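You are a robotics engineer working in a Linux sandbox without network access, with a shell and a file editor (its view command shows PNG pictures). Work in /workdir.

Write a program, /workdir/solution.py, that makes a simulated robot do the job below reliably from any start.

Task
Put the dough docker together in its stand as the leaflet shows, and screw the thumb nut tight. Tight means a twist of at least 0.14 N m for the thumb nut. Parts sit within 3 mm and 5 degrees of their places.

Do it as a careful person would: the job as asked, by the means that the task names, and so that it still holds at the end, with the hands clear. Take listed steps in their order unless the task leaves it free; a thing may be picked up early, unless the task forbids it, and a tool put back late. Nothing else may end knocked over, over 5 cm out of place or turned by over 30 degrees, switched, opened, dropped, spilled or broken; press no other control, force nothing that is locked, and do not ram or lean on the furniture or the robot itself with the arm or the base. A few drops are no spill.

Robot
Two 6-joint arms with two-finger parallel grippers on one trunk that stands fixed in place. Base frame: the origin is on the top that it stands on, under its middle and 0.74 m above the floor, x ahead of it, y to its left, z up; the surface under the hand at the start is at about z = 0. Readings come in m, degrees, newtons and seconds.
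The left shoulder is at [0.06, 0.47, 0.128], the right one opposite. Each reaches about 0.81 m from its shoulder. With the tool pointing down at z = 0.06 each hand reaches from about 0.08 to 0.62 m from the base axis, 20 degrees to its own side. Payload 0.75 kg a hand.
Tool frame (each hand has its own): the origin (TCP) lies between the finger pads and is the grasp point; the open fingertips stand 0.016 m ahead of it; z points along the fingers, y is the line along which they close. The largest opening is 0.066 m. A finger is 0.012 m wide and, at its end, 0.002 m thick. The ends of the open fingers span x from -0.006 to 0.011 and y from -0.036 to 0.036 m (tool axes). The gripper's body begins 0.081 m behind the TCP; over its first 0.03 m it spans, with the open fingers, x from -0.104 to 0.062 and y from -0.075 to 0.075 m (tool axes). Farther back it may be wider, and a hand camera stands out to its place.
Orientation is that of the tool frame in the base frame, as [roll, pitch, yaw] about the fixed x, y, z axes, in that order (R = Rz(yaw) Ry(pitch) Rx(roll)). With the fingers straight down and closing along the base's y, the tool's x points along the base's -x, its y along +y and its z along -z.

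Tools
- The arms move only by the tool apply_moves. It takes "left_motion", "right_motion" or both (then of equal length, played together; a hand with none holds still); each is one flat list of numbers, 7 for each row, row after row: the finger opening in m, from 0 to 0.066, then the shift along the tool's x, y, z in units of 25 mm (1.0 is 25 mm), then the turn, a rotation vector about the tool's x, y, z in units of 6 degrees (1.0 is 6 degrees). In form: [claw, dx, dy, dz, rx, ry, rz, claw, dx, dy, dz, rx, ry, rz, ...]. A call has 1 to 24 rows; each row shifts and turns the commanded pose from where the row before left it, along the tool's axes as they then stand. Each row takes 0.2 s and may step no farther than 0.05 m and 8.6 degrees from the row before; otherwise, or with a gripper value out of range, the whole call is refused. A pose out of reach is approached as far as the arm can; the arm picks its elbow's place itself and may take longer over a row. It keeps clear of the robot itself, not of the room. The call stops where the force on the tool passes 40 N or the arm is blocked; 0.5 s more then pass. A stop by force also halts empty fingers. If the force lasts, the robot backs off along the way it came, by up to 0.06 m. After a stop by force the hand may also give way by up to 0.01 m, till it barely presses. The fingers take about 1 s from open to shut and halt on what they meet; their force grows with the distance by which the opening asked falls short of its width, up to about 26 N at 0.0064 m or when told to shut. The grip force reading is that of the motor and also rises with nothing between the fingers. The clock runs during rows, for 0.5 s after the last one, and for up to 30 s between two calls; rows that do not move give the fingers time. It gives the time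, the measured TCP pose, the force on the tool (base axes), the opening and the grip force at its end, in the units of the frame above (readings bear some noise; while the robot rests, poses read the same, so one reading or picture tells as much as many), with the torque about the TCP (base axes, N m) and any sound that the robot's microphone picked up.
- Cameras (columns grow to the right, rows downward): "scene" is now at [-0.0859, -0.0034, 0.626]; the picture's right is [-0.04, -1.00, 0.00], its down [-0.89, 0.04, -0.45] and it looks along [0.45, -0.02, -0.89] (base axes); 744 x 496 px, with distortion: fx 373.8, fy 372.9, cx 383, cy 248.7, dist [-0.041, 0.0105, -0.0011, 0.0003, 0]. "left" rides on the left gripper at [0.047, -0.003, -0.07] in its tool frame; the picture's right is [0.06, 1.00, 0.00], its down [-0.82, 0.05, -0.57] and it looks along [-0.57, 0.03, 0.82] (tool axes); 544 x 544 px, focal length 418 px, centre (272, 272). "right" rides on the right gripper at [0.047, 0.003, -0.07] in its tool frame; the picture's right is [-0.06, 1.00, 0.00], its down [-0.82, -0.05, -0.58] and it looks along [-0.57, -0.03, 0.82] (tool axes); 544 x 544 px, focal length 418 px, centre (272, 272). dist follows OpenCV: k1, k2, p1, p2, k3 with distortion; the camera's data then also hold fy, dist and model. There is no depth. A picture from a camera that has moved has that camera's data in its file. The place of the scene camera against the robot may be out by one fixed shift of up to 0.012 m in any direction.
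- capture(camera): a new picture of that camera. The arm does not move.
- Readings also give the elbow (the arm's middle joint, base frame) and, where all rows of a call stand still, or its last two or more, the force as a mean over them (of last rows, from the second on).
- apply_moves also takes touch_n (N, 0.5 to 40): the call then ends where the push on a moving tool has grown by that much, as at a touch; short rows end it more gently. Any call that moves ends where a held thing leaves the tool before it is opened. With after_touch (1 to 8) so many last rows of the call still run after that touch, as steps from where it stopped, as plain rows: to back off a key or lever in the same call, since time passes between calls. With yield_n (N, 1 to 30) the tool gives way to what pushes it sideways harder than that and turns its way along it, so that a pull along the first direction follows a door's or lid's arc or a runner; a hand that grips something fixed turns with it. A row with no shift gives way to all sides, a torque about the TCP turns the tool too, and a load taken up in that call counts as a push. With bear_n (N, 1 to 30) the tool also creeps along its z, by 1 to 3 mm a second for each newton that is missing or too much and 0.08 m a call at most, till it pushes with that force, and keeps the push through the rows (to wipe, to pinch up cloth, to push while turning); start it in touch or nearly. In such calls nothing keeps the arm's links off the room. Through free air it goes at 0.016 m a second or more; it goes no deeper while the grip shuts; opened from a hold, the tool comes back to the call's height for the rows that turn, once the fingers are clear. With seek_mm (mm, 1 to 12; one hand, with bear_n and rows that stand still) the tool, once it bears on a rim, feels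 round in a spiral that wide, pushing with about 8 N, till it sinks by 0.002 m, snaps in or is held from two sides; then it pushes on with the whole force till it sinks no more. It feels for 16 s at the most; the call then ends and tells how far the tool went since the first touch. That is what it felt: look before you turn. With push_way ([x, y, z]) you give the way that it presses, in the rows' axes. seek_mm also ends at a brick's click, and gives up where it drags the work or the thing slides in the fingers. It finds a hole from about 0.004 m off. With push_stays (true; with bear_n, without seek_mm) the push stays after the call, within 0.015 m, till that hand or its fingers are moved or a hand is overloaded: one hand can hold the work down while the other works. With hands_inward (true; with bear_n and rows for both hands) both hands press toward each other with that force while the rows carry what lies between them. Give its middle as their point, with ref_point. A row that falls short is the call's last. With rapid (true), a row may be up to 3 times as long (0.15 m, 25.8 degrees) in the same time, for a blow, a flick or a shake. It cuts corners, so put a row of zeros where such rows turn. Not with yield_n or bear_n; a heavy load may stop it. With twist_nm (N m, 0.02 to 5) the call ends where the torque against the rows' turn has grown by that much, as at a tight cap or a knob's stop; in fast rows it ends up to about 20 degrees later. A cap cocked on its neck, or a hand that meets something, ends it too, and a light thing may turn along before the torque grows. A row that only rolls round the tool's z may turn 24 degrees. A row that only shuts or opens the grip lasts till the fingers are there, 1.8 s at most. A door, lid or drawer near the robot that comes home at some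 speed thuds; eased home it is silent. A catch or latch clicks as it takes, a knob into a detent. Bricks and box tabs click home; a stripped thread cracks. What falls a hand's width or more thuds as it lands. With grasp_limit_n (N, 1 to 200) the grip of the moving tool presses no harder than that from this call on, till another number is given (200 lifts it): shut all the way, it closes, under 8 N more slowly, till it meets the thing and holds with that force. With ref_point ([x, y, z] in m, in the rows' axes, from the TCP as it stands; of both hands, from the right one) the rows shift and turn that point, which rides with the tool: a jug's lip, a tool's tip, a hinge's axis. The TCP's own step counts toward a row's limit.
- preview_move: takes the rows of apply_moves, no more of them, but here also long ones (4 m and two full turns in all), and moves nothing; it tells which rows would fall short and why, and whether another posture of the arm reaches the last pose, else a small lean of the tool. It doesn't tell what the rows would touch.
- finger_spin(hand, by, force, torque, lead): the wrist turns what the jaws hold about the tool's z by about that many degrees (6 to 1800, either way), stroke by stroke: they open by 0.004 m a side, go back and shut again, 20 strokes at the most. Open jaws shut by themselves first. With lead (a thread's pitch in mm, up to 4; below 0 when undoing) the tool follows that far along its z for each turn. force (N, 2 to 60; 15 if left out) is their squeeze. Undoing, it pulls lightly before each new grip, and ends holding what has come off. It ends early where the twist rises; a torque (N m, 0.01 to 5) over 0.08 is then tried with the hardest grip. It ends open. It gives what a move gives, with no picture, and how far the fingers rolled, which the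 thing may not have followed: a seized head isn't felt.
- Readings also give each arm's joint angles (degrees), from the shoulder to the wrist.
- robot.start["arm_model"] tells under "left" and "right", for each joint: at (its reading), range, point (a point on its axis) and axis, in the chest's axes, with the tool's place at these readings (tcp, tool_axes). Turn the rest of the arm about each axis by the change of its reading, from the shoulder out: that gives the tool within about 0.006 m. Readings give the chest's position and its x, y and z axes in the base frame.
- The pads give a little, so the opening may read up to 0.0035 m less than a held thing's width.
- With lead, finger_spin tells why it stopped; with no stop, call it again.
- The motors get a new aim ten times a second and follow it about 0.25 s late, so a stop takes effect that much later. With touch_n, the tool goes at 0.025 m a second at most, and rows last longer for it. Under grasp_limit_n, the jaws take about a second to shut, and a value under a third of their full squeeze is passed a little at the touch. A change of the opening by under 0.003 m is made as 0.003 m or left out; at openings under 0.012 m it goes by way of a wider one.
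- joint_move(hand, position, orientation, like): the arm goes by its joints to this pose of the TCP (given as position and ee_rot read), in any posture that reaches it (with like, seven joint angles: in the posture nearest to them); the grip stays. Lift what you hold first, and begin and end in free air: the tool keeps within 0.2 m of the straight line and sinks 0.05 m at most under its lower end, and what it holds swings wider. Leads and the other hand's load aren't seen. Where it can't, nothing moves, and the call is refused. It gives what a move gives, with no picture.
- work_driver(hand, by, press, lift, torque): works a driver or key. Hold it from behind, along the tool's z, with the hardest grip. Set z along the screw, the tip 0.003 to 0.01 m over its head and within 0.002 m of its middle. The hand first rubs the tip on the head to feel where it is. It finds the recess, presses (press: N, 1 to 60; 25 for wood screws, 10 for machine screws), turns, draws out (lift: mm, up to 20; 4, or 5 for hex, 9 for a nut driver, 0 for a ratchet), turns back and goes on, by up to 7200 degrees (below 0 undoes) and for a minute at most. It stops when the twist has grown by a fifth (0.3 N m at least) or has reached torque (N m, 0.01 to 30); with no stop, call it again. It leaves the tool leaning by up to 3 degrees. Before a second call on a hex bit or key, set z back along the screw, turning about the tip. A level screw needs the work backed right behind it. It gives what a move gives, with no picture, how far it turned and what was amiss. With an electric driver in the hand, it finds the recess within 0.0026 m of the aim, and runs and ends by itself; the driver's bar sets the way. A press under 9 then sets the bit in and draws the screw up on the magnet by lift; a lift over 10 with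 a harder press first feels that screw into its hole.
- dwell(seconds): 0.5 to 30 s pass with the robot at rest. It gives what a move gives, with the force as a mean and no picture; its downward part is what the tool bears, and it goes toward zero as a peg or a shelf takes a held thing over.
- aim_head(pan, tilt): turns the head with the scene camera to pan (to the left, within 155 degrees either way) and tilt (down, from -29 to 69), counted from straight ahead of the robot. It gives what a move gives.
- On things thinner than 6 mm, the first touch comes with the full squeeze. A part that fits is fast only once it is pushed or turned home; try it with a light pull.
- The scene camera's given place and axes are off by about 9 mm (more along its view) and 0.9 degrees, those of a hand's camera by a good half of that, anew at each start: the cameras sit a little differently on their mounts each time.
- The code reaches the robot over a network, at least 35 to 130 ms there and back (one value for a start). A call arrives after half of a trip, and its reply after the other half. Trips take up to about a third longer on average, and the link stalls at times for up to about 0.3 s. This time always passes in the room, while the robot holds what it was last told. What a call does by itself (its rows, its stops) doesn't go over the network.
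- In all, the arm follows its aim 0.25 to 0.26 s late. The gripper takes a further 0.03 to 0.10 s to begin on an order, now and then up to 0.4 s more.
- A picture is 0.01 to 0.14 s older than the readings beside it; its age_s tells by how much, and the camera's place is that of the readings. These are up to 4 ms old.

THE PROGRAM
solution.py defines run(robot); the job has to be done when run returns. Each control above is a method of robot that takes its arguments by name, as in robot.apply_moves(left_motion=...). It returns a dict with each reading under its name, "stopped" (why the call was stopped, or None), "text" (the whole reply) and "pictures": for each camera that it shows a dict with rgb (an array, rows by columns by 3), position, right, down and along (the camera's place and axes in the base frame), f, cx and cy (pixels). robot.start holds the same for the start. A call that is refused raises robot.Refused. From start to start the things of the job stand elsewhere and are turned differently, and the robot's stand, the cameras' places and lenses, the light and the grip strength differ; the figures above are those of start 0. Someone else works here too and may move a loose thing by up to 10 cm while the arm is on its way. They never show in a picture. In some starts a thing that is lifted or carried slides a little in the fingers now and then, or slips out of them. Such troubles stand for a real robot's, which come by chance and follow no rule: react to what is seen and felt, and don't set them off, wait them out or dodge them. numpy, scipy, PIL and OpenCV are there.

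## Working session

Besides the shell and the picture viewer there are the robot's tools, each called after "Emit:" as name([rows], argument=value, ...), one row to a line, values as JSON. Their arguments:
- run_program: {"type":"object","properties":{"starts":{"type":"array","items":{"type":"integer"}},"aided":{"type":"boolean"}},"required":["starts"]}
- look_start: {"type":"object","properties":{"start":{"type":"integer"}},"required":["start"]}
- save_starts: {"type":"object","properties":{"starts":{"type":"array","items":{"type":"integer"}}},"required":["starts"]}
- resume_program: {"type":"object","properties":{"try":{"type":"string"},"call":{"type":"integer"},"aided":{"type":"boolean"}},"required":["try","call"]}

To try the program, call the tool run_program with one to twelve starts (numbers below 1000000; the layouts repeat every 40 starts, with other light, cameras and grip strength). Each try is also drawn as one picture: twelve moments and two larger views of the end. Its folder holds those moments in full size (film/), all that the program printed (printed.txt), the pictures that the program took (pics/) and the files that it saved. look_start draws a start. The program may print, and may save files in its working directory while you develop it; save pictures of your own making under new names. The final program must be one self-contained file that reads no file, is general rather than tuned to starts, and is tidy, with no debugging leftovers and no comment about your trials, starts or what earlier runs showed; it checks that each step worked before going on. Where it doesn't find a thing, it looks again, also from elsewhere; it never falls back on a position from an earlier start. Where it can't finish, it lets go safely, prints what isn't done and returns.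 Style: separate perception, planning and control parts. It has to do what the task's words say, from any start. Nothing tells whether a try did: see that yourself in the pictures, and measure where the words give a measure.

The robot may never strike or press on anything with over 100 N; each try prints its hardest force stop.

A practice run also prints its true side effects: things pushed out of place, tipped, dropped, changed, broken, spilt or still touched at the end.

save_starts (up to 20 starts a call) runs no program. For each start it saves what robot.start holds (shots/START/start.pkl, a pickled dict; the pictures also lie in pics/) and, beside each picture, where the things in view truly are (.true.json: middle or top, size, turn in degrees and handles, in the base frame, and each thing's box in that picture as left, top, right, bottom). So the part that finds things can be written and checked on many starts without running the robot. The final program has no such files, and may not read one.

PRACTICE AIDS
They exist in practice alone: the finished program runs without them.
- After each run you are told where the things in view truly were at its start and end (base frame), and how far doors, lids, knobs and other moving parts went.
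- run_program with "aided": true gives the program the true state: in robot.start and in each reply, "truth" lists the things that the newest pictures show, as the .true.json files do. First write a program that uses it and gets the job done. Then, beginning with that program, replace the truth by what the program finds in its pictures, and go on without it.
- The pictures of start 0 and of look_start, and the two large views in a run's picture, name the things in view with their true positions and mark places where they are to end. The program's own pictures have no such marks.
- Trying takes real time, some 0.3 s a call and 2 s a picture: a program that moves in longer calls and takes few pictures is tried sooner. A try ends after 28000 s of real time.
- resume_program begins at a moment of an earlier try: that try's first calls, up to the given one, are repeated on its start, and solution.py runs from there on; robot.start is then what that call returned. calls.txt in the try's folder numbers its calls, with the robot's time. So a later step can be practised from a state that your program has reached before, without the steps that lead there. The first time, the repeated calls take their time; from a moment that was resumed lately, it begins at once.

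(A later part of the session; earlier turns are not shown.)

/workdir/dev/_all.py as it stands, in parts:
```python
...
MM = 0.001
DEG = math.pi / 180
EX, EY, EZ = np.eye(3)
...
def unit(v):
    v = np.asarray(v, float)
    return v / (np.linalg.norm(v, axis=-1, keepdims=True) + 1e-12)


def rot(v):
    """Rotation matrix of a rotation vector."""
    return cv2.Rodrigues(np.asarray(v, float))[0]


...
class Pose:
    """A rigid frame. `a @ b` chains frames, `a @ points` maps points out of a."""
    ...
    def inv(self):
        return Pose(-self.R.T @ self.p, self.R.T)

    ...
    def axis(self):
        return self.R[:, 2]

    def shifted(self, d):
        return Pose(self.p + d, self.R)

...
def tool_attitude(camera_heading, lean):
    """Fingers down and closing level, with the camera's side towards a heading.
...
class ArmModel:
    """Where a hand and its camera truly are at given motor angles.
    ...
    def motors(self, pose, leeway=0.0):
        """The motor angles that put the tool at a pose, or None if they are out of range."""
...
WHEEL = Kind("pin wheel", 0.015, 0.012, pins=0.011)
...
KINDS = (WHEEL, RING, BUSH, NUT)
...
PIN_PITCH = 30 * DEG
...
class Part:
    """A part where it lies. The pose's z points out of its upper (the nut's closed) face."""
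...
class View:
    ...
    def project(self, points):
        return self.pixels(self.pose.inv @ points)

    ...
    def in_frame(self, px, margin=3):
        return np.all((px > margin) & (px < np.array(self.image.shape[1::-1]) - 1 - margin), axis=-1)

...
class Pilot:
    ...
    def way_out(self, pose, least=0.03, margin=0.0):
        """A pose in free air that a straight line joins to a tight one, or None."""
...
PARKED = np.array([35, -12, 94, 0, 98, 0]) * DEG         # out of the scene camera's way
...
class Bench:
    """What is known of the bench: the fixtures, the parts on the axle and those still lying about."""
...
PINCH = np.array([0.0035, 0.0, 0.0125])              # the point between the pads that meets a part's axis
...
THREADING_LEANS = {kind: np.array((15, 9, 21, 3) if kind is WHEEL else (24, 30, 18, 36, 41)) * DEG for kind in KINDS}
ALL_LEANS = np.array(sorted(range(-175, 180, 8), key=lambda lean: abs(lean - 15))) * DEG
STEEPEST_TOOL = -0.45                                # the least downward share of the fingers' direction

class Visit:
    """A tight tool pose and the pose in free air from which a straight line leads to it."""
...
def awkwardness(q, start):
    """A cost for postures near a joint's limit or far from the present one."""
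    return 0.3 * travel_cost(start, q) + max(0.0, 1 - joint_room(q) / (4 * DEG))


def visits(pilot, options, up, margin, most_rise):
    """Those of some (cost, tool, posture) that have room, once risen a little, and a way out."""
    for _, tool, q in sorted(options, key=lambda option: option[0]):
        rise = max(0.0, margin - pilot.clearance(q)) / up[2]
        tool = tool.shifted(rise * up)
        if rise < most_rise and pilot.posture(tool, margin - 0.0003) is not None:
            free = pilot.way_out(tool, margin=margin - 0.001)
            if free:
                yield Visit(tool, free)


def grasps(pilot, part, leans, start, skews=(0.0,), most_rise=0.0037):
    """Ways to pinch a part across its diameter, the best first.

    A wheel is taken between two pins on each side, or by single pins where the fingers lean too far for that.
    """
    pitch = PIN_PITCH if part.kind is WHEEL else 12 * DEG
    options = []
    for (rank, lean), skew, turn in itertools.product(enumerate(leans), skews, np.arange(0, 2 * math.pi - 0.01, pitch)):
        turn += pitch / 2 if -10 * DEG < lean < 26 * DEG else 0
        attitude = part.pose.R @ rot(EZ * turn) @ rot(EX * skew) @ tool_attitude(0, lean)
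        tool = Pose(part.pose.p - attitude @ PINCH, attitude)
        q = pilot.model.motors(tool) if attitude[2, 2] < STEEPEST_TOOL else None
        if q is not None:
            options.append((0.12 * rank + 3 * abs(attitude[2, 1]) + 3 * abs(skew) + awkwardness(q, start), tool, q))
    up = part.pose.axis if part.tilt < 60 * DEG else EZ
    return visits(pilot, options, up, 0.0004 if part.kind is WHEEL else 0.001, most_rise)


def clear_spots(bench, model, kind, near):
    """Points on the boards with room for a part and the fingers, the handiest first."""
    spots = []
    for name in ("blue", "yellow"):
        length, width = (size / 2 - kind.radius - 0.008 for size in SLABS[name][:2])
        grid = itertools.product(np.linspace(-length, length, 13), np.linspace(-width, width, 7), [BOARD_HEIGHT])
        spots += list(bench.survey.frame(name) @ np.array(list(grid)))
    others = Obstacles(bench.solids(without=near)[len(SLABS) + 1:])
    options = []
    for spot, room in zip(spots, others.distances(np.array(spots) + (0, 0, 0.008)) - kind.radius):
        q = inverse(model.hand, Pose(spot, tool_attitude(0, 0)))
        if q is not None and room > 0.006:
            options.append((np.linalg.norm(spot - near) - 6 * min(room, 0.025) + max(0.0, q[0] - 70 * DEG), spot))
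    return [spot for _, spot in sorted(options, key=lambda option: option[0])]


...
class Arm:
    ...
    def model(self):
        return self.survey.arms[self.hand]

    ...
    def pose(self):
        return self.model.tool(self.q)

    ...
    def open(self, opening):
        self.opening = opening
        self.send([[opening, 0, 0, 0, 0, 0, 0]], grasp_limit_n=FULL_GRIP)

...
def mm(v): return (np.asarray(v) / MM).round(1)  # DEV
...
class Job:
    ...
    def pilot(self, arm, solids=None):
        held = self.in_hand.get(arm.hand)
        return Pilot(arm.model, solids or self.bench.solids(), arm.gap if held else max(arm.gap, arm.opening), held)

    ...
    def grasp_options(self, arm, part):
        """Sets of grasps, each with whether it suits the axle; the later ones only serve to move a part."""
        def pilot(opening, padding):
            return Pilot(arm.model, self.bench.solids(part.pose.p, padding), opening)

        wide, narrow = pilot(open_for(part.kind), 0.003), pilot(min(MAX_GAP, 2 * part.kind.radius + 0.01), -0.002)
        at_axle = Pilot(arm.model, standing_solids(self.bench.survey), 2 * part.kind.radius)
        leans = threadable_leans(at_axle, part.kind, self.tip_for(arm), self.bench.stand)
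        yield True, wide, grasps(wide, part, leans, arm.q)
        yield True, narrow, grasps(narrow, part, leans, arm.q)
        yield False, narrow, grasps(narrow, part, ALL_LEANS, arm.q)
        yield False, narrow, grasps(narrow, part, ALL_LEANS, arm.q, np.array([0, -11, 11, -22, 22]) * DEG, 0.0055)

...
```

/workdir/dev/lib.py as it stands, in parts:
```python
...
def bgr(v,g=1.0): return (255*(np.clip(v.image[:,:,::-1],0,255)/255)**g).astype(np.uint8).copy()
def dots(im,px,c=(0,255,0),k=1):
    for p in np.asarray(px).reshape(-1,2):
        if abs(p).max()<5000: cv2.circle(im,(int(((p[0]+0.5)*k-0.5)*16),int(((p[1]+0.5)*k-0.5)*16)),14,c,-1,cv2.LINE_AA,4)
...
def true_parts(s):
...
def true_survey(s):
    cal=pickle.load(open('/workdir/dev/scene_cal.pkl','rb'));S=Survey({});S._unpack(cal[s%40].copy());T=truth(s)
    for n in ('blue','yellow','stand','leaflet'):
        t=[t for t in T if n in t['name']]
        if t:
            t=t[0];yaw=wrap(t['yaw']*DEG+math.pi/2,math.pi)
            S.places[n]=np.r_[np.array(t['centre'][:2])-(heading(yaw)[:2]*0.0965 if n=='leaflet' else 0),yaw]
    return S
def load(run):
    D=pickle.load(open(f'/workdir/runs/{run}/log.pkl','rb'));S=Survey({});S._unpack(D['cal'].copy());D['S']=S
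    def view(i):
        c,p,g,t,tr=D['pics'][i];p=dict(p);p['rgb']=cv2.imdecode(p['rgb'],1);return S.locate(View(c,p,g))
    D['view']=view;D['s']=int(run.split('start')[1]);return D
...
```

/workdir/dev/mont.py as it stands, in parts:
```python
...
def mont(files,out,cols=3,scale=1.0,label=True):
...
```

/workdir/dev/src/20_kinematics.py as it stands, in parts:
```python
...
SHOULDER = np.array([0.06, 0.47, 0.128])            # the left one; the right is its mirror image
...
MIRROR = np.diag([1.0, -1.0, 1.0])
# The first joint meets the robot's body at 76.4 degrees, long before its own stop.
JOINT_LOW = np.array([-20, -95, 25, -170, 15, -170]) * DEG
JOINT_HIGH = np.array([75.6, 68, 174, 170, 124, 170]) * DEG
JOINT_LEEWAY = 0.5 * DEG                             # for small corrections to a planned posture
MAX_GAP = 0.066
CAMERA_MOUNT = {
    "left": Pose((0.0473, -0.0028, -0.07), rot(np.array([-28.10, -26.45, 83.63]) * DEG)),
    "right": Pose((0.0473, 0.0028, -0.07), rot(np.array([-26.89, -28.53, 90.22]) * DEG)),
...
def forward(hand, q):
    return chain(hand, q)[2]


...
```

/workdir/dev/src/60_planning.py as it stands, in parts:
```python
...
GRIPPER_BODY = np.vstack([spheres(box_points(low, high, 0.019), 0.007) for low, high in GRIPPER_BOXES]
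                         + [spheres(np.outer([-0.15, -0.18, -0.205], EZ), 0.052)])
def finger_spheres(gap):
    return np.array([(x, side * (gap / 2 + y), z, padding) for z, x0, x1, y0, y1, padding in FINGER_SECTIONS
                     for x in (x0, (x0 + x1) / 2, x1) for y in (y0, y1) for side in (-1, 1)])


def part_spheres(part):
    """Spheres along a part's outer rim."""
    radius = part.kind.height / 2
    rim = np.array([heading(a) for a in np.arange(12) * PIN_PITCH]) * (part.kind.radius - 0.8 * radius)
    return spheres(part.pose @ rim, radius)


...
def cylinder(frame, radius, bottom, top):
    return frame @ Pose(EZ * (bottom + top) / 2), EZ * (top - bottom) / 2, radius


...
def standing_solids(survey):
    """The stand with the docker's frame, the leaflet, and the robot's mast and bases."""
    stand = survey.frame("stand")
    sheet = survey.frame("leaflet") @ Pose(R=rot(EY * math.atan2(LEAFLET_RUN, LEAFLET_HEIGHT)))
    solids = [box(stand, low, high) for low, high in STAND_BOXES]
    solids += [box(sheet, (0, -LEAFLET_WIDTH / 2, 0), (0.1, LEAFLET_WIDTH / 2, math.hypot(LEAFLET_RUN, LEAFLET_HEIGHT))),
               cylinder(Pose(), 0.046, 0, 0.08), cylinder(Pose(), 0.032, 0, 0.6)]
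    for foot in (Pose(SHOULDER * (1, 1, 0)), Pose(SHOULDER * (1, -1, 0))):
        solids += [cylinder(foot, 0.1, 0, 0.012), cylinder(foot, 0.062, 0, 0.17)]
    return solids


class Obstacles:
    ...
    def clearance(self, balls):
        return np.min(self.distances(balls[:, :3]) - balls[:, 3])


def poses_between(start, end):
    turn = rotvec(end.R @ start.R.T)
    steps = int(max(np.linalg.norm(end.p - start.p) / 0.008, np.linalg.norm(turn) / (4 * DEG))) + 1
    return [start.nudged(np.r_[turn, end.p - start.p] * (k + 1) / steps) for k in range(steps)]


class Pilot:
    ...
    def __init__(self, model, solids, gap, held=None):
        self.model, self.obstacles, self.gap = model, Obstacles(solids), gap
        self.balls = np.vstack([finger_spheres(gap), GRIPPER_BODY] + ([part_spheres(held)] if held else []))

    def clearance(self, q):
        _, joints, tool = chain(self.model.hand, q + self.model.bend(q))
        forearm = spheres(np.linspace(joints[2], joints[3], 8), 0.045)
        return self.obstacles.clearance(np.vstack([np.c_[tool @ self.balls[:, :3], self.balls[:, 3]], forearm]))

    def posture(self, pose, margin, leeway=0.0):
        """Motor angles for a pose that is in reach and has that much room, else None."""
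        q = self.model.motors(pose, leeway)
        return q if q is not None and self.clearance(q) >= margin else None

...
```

```bash
cd /workdir/dev; python3 - <<'E'
def sub(f,a,b):
    s=open(f).read();assert s.count(a)==1,(f,a,s.count(a));open(f,'w').write(s.replace(a,b))
def between(f,a,b,new):
    s=open(f).read();i=s.index(a);j=s.index(b,i) if b else len(s);open(f,'w').write(s[:i]+new+s[j:])
K='src/20_kinematics.py';PL='src/60_planning.py';G='src/65_grasps.py';J='src/80_job.py';P='src/55_poses.py'
sub(K,'''# The first joint meets the robot's body at 76.4 degrees, long before its own stop.
JOINT_LOW = np.array([-20, -95, 25, -170, 15, -170]) * DEG''','''# The first joint meets the robot's body at 76.4 degrees; the second is held where the elbow stays over the table.
JOINT_LOW = np.array([-20, -36, 25, -170, 15, -170]) * DEG''')
sub(PL,'''               cylinder(Pose(), 0.046, 0, 0.08), cylinder(Pose(), 0.032, 0, 0.6)]''','''               cylinder(Pose(), 0.046, 0, 0.08), cylinder(Pose(R=rot(EY * -MAST_LEAN)), 0.036, 0, 0.6)]''')
sub(K,'MAX_GAP = 0.066\n','MAX_GAP = 0.066\nMAST_LEAN = 16 * DEG\n')
sub(PL,'''    def posture(self, pose, margin, leeway=0.0):''','''    def base_room(self, q):
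        """Roughly how far the hand is from where the robot stops it for its own base."""
        points = forward("left", q) @ self.gripper[:, :3]
        return ARM_BASE.clearance(np.c_[points, self.gripper[:, 3] + np.where(self.gripper[:, 2] > -0.07, 0.038, 0.024)])

    def posture(self, pose, margin, leeway=0.0):''')
sub(PL,'''        self.balls = np.vstack([finger_spheres(gap), GRIPPER_BODY] + ([part_spheres(held)] if held else []))''',
'''        self.gripper = np.vstack([finger_spheres(gap), GRIPPER_BODY])
        self.balls = np.vstack([self.gripper, part_spheres(held)]) if held else self.gripper''')
sub(PL,'''def poses_between(start, end):''','''ARM_BASE = Obstacles([cylinder(Pose(SHOULDER * (1, 1, 0)), 0.073, 0, 0.066)])


def poses_between(start, end):''')
E
python3 - <<'E'
import sys;sys.path.insert(0,'/workdir/dev')
from lib import *
D=load('019_start64');ims=[]
ax=rot(EY*-MAST_LEAN)@EZ
for i,(c,p,g,t,tr) in enumerate(D['pics'][:90]):
    v=D['view'](i);pts=np.outer(np.linspace(0,0.4,41),ax)
    px=v.project(pts);ok=v.in_frame(px)&((v.pose.inv@pts)[:,2]>0.03)
    if ok.sum()>(14 if c!='scene' else 100) or i==77:
        im=bgr(v);dots(im,px[ok]);side=unit(np.cross(ax,v.pose.p))*0.036
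        dots(im,v.project(pts[ok]+side),(0,0,255));dots(im,v.project(pts[ok]-side),(0,0,255));ims.append(im[:, :744])
print(len(ims));mont(ims[-3:] if len(ims)<4 else ims[:2]+ims[-1:],'/workdir/view/a.png',3,0.55)
E
```

```text
1
```

View /workdir/view/a.png

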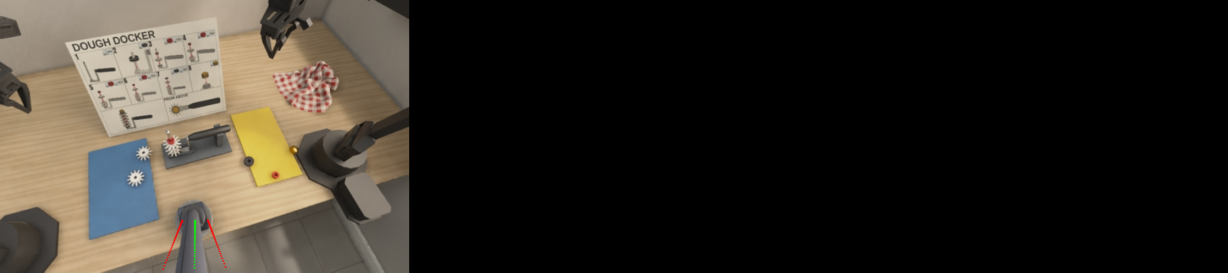

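```bash
cd /workdir/dev; cat > ed.py <<'E'
def sub(f,a,b):
    s=open(f).read();assert s.count(a)==1,(f,a,s.count(a));open(f,'w').write(s.replace(a,b))
def between(f,a,b,new):
    s=open(f).read();i=s.index(a);j=s.index(b,i) if b else len(s);open(f,'w').write(s[:i]+new+s[j:])
K='src/20_kinematics.py';PL='src/60_planning.py';G='src/65_grasps.py';J='src/80_job.py';P='src/55_poses.py';C='src/70_control.py';T='src/30_things.py';S='src/45_survey.py';PA='src/50_parts.py';V='src/40_views.py'
E
python3 - <<'E'
from ed import *
between(G,'def visits(','def clear_spots(','''def visits(pilot, options, up, margin, most_rise):
    """Those of some (cost, tool, posture) that have room, once risen a little, and a way out."""
    roomy = []
    for cost, tool, q in options:
        rise, base_room = max(0.0, margin - pilot.clearance(q)) / up[2], pilot.base_room(q)
        if rise < most_rise and base_room > -0.012:
            roomy.append((cost + 40 * rise + 60 * max(0.0, 0.012 - base_room), tool.shifted(rise * up)))
    for _, tool in sorted(roomy, key=lambda option: option[0]):
        free = pilot.posture(tool, margin - 0.0003) is not None and pilot.way_out(tool, margin=margin - 0.001)
        if free:
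            yield Visit(tool, free)


def grasp_turns(kind, lean, slants):
    """Turns about a part's axis at which it can be pinched, each with its slant from the best one.

    A wheel is taken between two pins on each side, or by single pins where the fingers lean too far for that.
    """
    if kind is not WHEEL:
        return [(turn * DEG, 0.0) for turn in range(0, 360, 5 if len(slants) > 1 else 12)]
    first = PIN_PITCH / 2 if takes_between_pins(lean) else 0.0
    return [(first + k * PIN_PITCH + slant, slant) for k in range(12) for slant in slants]


def takes_between_pins(lean):
    return -10 * DEG < lean < 26 * DEG


def grasps(pilot, part, leans, start, slants=(0.0,), most_rise=0.0037):
    """Ways to pinch a part across its diameter, the best first, perhaps a little askew."""
    options = []
    for (rank, lean), skew in itertools.product(enumerate(leans), (0.0,) if part.kind is WHEEL else 3 * np.array(slants)):
        in_part = rot(EX * skew) @ tool_attitude(0, lean)
        for turn, slant in grasp_turns(part.kind, lean, slants):
            attitude = part.pose.R @ rot(EZ * turn) @ in_part
            tool = Pose(part.pose.p - attitude @ PINCH, attitude)
            q = pilot.model.motors(tool) if attitude[2, 2] < STEEPEST_TOOL and abs(attitude[2, 1]) < 0.6 else None
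            if q is not None:
                flaws = 3 * abs(attitude[2, 1]) + 3 * abs(skew) + 6 * abs(slant) + 2 * max(0.0, -attitude[2, 0])
                options.append((0.1 * rank + flaws + awkwardness(q, start), tool, q))
    up = part.pose.axis if part.tilt < 60 * DEG else EZ
    best = sorted(options, key=lambda option: option[0])[:600]
    return visits(pilot, best, up, 0.0004 if part.kind is WHEEL else 0.001, most_rise)


''')
sub(G,"ALL_LEANS = np.array(sorted(range(-175, 180, 8), key=lambda lean: abs(lean - 15))) * DEG","ALL_LEANS = np.array(sorted(range(-177, 180, 6), key=lambda lean: abs(lean - 20))) * DEG\nSLANTS = np.array([0, -3.5, 3.5, -7, 7]) * DEG")
sub(G,"STEEPEST_TOOL = -0.45 ","STEEPEST_TOOL = -0.38 ")
sub(J,"ALL_LEANS, arm.q, np.array([0, -11, 11, -22, 22]) * DEG, 0.0055)","ALL_LEANS, arm.q, SLANTS, 0.0055)")
E
cat > t20.py <<'E'
from lib import *
import _all
_all.say=lambda *a:None
class A: pass
for s in range(40):
    S=true_survey(s);B=Bench(S);P=true_parts(s);J=Job(None);J.bench=B
    for p in P:
        if p.pose.p[0]>0.06 and p.tilt<0.1 and abs(p.pose.p[1])<0.33: continue
        B.loose=[o for o in P if o is p or (o.kind is not p.kind and KINDS.index(o.kind)>1)]
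        a=A();a.hand='left' if p.pose.p[1]>0.03 else 'right';a.q=PARKED;row=[]
        for dq in (0,-1.5):
            e=np.zeros(16);e[0]=dq*DEG;a.model=ArmModel(a.hand,e)
            t=time.time();out=[]
            for i,(ok,pil,opts) in enumerate(J.grasp_options(a,p)):
                L=list(itertools.islice(opts,12))
                br=[pil.base_room(a.model.motors(v.tool)) for v in L]
                if L:
                    h=Part(p.kind,L[0].tool.inv@p.pose)
                    out.append('%d: n%d room %.0f/%.0f lean %.0f roll %.0f cam%+.1f z%.1f'%(i,len(L),br[0]/MM,max(br)/MM,math.atan2(h.pose.axis[0],-h.pose.axis[2])/DEG,math.asin(h.pose.axis[1])/DEG,L[0].tool.R[2,0],h.pose.p[2]/MM))
                    if max(br)>0.008: break
            hard=not out or int(out[-1][0])==3 or max(br)<0.008 or 'cam-0.' in out[-1] and L[0].tool.R[2,0]<-0.3
            row.append((hard,' ; '.join(out[-1:]) or 'NONE',time.time()-t))
        if row[0][0] or row[1][0]: print(s,p.kind.name[:4],mm(p.pose.p[:2]),'t%.0f'%(p.tilt/DEG),'|',row[0][1],'||',row[1][1],'%.1fs'%row[1][2])
E
time timeout 570 python3 t20.py
```

```text
0 pin  [-22. 212.] t27 | 2: n2 room 57/57 lean 69 roll -0 cam+0.7 z12.5 || 2: n1 room 56/56 lean -75 roll 0 cam-0.7 z12.5 0.1s
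0 pin  [ -8. 302.] t0 | 3: n12 room -2/5 lean 39 roll 0 cam+0.6 z13.1 || 3: n12 room -2/5 lean 39 roll 0 cam+0.6 z13.1 0.4s
0 spac [ -21. -308.] t45 | 3: n6 room 1/11 lean 63 roll -11 cam+0.5 z14.9 || 3: n4 room -8/1 lean 63 roll -21 cam+0.6 z14.1 1.3s
2 spac [  14. -327.] t90 | 3: n12 room 7/16 lean 111 roll -21 cam+0.5 z15.7 || 3: n10 room -5/19 lean 105 roll -10 cam+0.3 z16.7 1.0s
3 pin  [ 24. 302.] t23 | 3: n12 room 3/10 lean 57 roll 0 cam+0.6 z12.5 || 3: n12 room 3/10 lean 57 roll 0 cam+0.6 z12.5 0.5s
4 spac [  28. -166.] t40 | 2: n3 room 49/102 lean 69 roll 0 cam+0.5 z13.5 || 2: n1 room 98/98 lean -75 roll 0 cam-0.6 z13.4 0.2s
4 pin  [-13. 291.] t0 | 3: n12 room 5/12 lean 39 roll 0 cam+0.6 z13.1 || 3: n12 room 8/12 lean 45 roll 0 cam+0.7 z13.0 0.4s
4 spac [ 204. -328.] t90 | 1: n3 room 9/9 lean 41 roll 0 cam-0.7 z14.6 || 1: n3 room 9/9 lean 41 roll 0 cam-0.7 z14.6 0.1s
7 end  [ -13. -317.] t32 | 3: n12 room 1/7 lean 63 roll -0 cam+0.6 z14.6 || 3: n12 room -4/1 lean 63 roll -0 cam+0.6 z14.9 1.8s
8 spac [  64. -340.] t0 | 3: n12 room 3/5 lean 33 roll 0 cam+0.5 z14.4 || 3: n12 room 3/3 lean 39 roll 0 cam+0.6 z14.3 2.4s
10 spac [   5. -319.] t37 | 3: n12 room 11/11 lean 69 roll -0 cam+0.6 z13.9 || 3: n12 room 6/11 lean 69 roll -0 cam+0.6 z14.2 1.8s
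11 pin  [-22. 197.] t26 | 2: n2 room 81/81 lean 69 roll 0 cam+0.7 z12.6 || 2: n1 room 81/81 lean -75 roll -0 cam-0.8 z12.7 0.1s
11 spac [   2. -320.] t44 | 3: n8 room 7/7 lean 75 roll -21 cam+0.7 z13.7 || 3: n7 room -1/7 lean 69 roll -21 cam+0.6 z13.7 1.5s
11 spac [ 143. -326.] t90 | 3: n12 room 14/37 lean 99 roll 0 cam+0.2 z16.9 || 3: n12 room 14/32 lean 99 roll 0 cam+0.2 z16.9 1.3s
11 thum [ -36. -195.] t29 | 3: n3 room 81/81 lean -81 roll -0 cam-0.8 z13.1 || NONE 1.5s
13 end  [ -11. -165.] t21 | 2: n1 room 87/87 lean 57 roll 0 cam+0.7 z14.5 || 3: n12 room 90/120 lean 57 roll 0 cam+0.7 z14.5 1.8s
13 thum [ 255. -283.] t90 | 0: n4 room 140/140 lean 41 roll -0 cam-0.8 z12.5 || 0: n4 room 140/140 lean 41 roll -0 cam-0.8 z12.5 0.1s
15 spac [ -34. -311.] t36 | 3: n5 room -4/0 lean 81 roll 0 cam+0.7 z13.3 || 3: n2 room -4/-4 lean 81 roll 10 cam+0.7 z13.2 1.5s
18 spac [ 205. -325.] t90 | 1: n3 room 11/11 lean 41 roll -0 cam-0.7 z14.8 || 1: n3 room 11/11 lean 41 roll -0 cam-0.7 z14.8 0.1s
19 thum [ -22. -168.] t0 | 2: n4 room 94/129 lean -51 roll 0 cam-0.8 z12.5 || 2: n1 room 94/94 lean -51 roll 0 cam-0.8 z12.5 0.2s
24 thum [ 119. -364.] t27 | 3: n12 room 3/4 lean 45 roll -0 cam+0.3 z12.5 || 3: n12 room 3/4 lean 45 roll -0 cam+0.3 z12.5 2.3s
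25 spac [ -34. -265.] t39 | NONE || NONE 1.4s
26 spac [ -32. -179.] t37 | 3: n2 room 89/91 lean -87 roll 10 cam-0.8 z12.7 || NONE 1.2s
28 spac [  23. -348.] t90 | 3: n12 room -7/5 lean 117 roll -21 cam+0.5 z14.8 || 3: n7 room -7/2 lean 117 roll -21 cam+0.5 z14.8 1.0s
29 spac [ -26. -315.] t34 | 3: n12 room -6/10 lean 75 roll -0 cam+0.7 z12.5 || 3: n12 room -10/5 lean 75 roll 10 cam+0.7 z12.5 1.6s
30 spac [   5. -319.] t43 | 3: n12 room 9/9 lean 69 roll -11 cam+0.6 z13.8 || 3: n12 room 4/9 lean 69 roll -11 cam+0.6 z14.1 1.5s
31 pin  [  9. 304.] t0 | 2: n10 room -4/22 lean 33 roll 0 cam+0.5 z13.0 || 3: n12 room -4/16 lean 33 roll 0 cam+0.5 z13.0 0.5s
31 spac [ -39. -214.] t90 | 3: n6 room 72/72 lean -141 roll 0 cam-0.8 z14.1 || 3: n1 room 56/56 lean -141 roll 10 cam-0.8 z15.3 1.0s
34 end  [ -36. -302.] t22 | 3: n7 room -2/-2 lean 63 roll 10 cam+0.7 z12.5 || 3: n2 room -10/-10 lean 63 roll 10 cam+0.6 z12.8 1.6s
38 spac [ -35. -222.] t34 | 3: n1 room 69/69 lean -87 roll -0 cam-0.8 z12.8 || NONE 1.5s
real	2m12.465s
user	2m10.583s
sys	0m0.103s
```

```bash
cd /workdir/dev; ls; wc -l src/*
```

```text
_all.py
base.py
build.py
ed.py
ev.py
exp
fing.pkl
fing.py
gt.py
kin.py
layouts.py
lib.py
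mont.py
scan.py
scene_cal.pkl
src
t1.py
t10.py
t11.py
t12.py
t13.py
t14.py
t15.py
t16.py
t17.py
t18.py
t19.py
t2.py
t20.py
t3.py
t4.py
t5.py
t6.py
t7.py
t8.py
t9.py
t_cal.py
u.py
   98 src/10_geometry.py
  106 src/20_kinematics.py
   51 src/30_things.py
   99 src/40_views.py
  205 src/45_survey.py
   85 src/50_parts.py
  207 src/55_poses.py
  225 src/60_planning.py
  233 src/65_grasps.py
  220 src/70_control.py
  525 src/80_job.py
 2054 total
```

```bash
cd /workdir/dev; cat src/10_geometry* src/20_kinematics* src/30_things*
```

```text
import itertools
import math

import cv2
import numpy as np
from scipy.spatial.transform import Rotation

MM = 0.001
DEG = math.pi / 180
EX, EY, EZ = np.eye(3)


# =============================================================================
# Geometry
# =============================================================================

def unit(v):
    v = np.asarray(v, float)
    return v / (np.linalg.norm(v, axis=-1, keepdims=True) + 1e-12)


def rot(v):
    """Rotation matrix of a rotation vector."""
    return cv2.Rodrigues(np.asarray(v, float))[0]


def rotvec(R):
    return Rotation.from_matrix(R).as_rotvec()


def angle_between(a, b):
    return math.acos(np.clip(unit(a) @ unit(b), -1, 1))


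def heading(angle):
    return np.array([math.cos(angle), math.sin(angle), 0.0])


def wrap(angle, period=2 * math.pi):
    return (angle + period / 2) % period - period / 2


def turn_onto(a, b):
    """The smallest rotation that takes direction a to direction b."""
    return rot(unit(np.cross(a, b)) * angle_between(a, b))


class Pose:
    """A rigid frame. `a @ b` chains frames, `a @ points` maps points out of a."""

    def __init__(self, p=(0, 0, 0), R=None):
        self.p = np.array(p, float)
        self.R = np.eye(3) if R is None else R

    def __matmul__(self, other):
        if isinstance(other, Pose):
            return Pose(self.p + self.R @ other.p, self.R @ other.R)
        return np.asarray(other, float) @ self.R.T + self.p

    @property
    def inv(self):
        return Pose(-self.R.T @ self.p, self.R.T)

    @property
    def axis(self):
        return self.R[:, 2]

    def shifted(self, d):
        return Pose(self.p + d, self.R)

    def nudged(self, x):
        """Turned by x[:3] about its own origin and shifted by x[3:], in the outer axes."""
        return Pose(self.p + x[3:], rot(x[:3]) @ self.R)


def flat_pose(x, y, yaw, z=0.0):
    return Pose((x, y, z), rot(EZ * yaw))


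def tool_attitude(camera_heading, lean):
    """Fingers down and closing level, with the camera's side towards a heading.

    A positive lean swings the fingers towards the camera's side, which brings
    the camera over the fingertips.
    """
    return rot(EZ * camera_heading) @ np.diag([1.0, -1.0, -1.0]) @ rot(EY * lean)


def least_squares_step(residuals, x, prior_sigma, prior_mean=0.0, scale=1.0):
    """One robust Gauss-Newton step on pixel residuals, with Gaussian priors."""
    r = residuals(x)
    J = np.array([(residuals(x + d) - r) / 1e-6 for d in np.eye(len(x)) * 1e-6]).T
    weight = 1 / (1 + (r / scale) ** 2) / scale ** 2
    prior = 1 / np.asarray(prior_sigma, float) ** 2
    H = J.T @ (J * weight[:, None]) + np.diag(prior)
    return x - np.linalg.solve(H, J.T @ (weight * r) + prior * (x - prior_mean))


# =============================================================================
# The robot's build
# =============================================================================

HANDS = ("left", "right")
SHOULDER = np.array([0.06, 0.47, 0.128])            # the left one; the right is its mirror image
UPPER_ARM = np.array([0.06, 0.0, 0.3])
FOREARM = 0.3
WRIST_TO_TCP = 0.2
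MIRROR = np.diag([1.0, -1.0, 1.0])
# The first joint meets the robot's body at 76.4 degrees; the second is held where the elbow stays over the table.
JOINT_LOW = np.array([-20, -36, 25, -170, 15, -170]) * DEG
JOINT_HIGH = np.array([75.6, 68, 174, 170, 124, 170]) * DEG
JOINT_LEEWAY = 0.5 * DEG                             # for small corrections to a planned posture
MAX_GAP = 0.066
MAST_LEAN = 16 * DEG
CAMERA_MOUNT = {
    "left": Pose((0.0473, -0.0028, -0.07), rot(np.array([-28.10, -26.45, 83.63]) * DEG)),
    "right": Pose((0.0473, 0.0028, -0.07), rot(np.array([-26.89, -28.53, 90.22]) * DEG)),
}
# A finger's outline as its hand camera sees it; y counts outwards from half the opening.
FINGER_OUTLINE = np.array([[13.98, 12.28, -8.0], [9.02, 0.41, 17.7], [-0.86, -0.08, 16.53],
                           [-16.07, 4.18, -25.0]]) * MM


def chain(hand, q):
    """Joint axes, points on them, and the tool's pose."""
    swivel = rot(EZ * -q[0])
    upper = swivel @ rot(EY * q[1])
    fore = upper @ rot(EY * q[2])
    rolled = fore @ rot(EZ * -q[3])
    tool = rolled @ rot(EY * q[4]) @ rot(EZ * -q[5])
    elbow = SHOULDER + upper @ UPPER_ARM
    wrist = elbow + FOREARM * fore[:, 2]
    axes = np.array([-EZ, swivel[:, 1], swivel[:, 1], -fore[:, 2], rolled[:, 1], -tool[:, 2]])
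    points = np.array([SHOULDER, SHOULDER, elbow, wrist, wrist, wrist])
    tcp = wrist + WRIST_TO_TCP * tool[:, 2]
    if hand == "right":
        return -axes @ MIRROR, points @ MIRROR, Pose(MIRROR @ tcp, MIRROR @ tool @ MIRROR)
    return axes, points, Pose(tcp, tool)


def forward(hand, q):
    return chain(hand, q)[2]


def inverse(hand, pose):
    """The elbow-up joint angles of a tool pose, or None beyond the arm's length."""
    p, R = (pose.p, pose.R) if hand == "left" else (MIRROR @ pose.p, MIRROR @ pose.R @ MIRROR)
    wrist = p - WRIST_TO_TCP * R[:, 2] - SHOULDER
    upper, offset = np.linalg.norm(UPPER_ARM), math.atan2(UPPER_ARM[0], UPPER_ARM[2])
    cosine = (wrist @ wrist - upper ** 2 - FOREARM ** 2) / (2 * upper * FOREARM)
    if abs(cosine) > 1:
        return None
    bend = math.acos(cosine)
    swivel = math.atan2(-wrist[1], wrist[0])
    lift = (math.atan2(math.hypot(wrist[0], wrist[1]), wrist[2]) - offset
            - math.atan2(FOREARM * math.sin(bend), upper + FOREARM * cosine))
    W = (rot(EZ * -swivel) @ rot(EY * (lift + bend + offset))).T @ R
    return np.array([swivel, lift, bend + offset, -math.atan2(W[1, 2], W[0, 2]),
                     math.acos(np.clip(W[2, 2], -1, 1)), -math.atan2(W[2, 1], -W[2, 0])])


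def gravity_torques(hand, q):
    """The moments of the arm's own weight about its joints, in N m."""
    axes, points, tool = chain(hand, q)
    shoulder, elbow, wrist = points[1:4]
    masses = ((0.8, 0.3 * shoulder + 0.7 * elbow, 2), (0.75, 0.4 * elbow + 0.6 * wrist, 3),
              (0.7, tool @ (-0.012, 0, -0.11), 6))
    torques = np.zeros(6)
    for mass, centre, joints in masses:
        lever = centre - points[:joints]
        torques[:joints] += 9.81 * mass * (axes[:joints, 1] * lever[:, 0] - axes[:joints, 0] * lever[:, 1])
    return torques


class ArmModel:
    """Where a hand and its camera truly are at given motor angles.

    The errors are: six joint offsets, the camera's turn and shift on its mount,
    and how far four joints give per N m of the arm's weight.
    """

    SIGMA = np.r_[np.array([1.5, 1, 1, 3, 3, 3]) * DEG, [0.4 * DEG] * 3, [5 * MM] * 3,
                  np.array([0.3, 0.3, 1.0, 1.0]) * DEG]

    def __init__(self, hand, errors=None):
        self.hand = hand
        self.errors = np.zeros(len(self.SIGMA)) if errors is None else errors
        self.mount = CAMERA_MOUNT[hand].nudged(self.errors[6:12])

    def bend(self, q):
        return self.errors[:6] + np.r_[0, self.errors[12:16], 0] * gravity_torques(self.hand, q)

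    def tool(self, q):
        return forward(self.hand, q + self.bend(q))

    def motors(self, pose, leeway=0.0):
        """The motor angles that put the tool at a pose, or None if they are out of range."""
        true = inverse(self.hand, pose)
        if true is None:
            return None
        q = true - self.bend(true - self.errors[:6])
        return q if np.all((q > JOINT_LOW - leeway) & (q < JOINT_HIGH + leeway)) else None


# =============================================================================
# The things of the job
# =============================================================================

class Kind:
    """A sort of part: a round body about its z axis, perhaps with pins round it or a dome on top."""

    def __init__(self, name, hub, height, pins=0.0, dome=0.0):
        self.name, self.hub, self.height, self.radius = name, hub, height, hub + pins
        top = height / 2
        cap = [(0.6 * hub, top - 0.33 * dome)] if dome else []
        self.profile = np.array([(0, -top), (hub, -top), (hub, top - dome)] + cap + [(0, top)])


WHEEL = Kind("pin wheel", 0.015, 0.012, pins=0.011)
RING = Kind("spacer ring", 0.0105, 0.010)
BUSH = Kind("end bush", 0.016, 0.009)
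NUT = Kind("thumb nut", 0.013, 0.017, dome=0.003)
KINDS = (WHEEL, RING, BUSH, NUT)
LEAFLET_ORDER = (BUSH,) + (WHEEL, RING) * 4 + (WHEEL, BUSH, NUT)
PIN_PITCH = 30 * DEG
THREAD_LENGTH = 0.008                                # how far the nut sinks from resting on the axle to its seat
TIGHT = 0.14                                         # N m
BORE_RADIUS = 0.0044
FLAT = 8 * DEG                                       # a part tilted less than this lies flat
TURNED_OVER = Pose(R=rot(EX * math.pi))

BOARD_HEIGHT = 0.008
SLABS = {"blue": (0.27, 0.19, BOARD_HEIGHT), "yellow": (0.27, 0.15, BOARD_HEIGHT), "stand": (0.09, 0.22, 0.008)}
LEAFLET_WIDTH, LEAFLET_RUN, LEAFLET_HEIGHT, LEAFLET_DEPTH = 0.42, 0.1, 0.265, 0.2
# In the stand's frame:
AXLE_TIP = np.array([0.0, 0.07, 0.155])
AXLE_RADIUS, TIP_RADIUS = 0.004, 0.0031
SHOULDER_HEIGHT = 0.026                              # where the first part comes to lie
STAND_BOXES = (((-0.018, 0.008, 0), (0.018, 0.092, 0.022)),             # socket
               ((-0.011, 0.018, 0), (0.011, 0.028, 0.097)),             # the frame's upright
               ((-0.013, -0.114, 0.072), (0.013, 0.028, 0.099)),        # handle
               ((-0.021, -0.084, 0), (0.021, -0.056, 0.089)))           # its rest


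class Part:
    """A part where it lies. The pose's z points out of its upper (the nut's closed) face."""

    def __init__(self, kind, pose, support=0.0):
        self.kind, self.pose, self.support = kind, pose, support

    @property
    def tilt(self):
        return angle_between(self.pose.axis, EZ)
```

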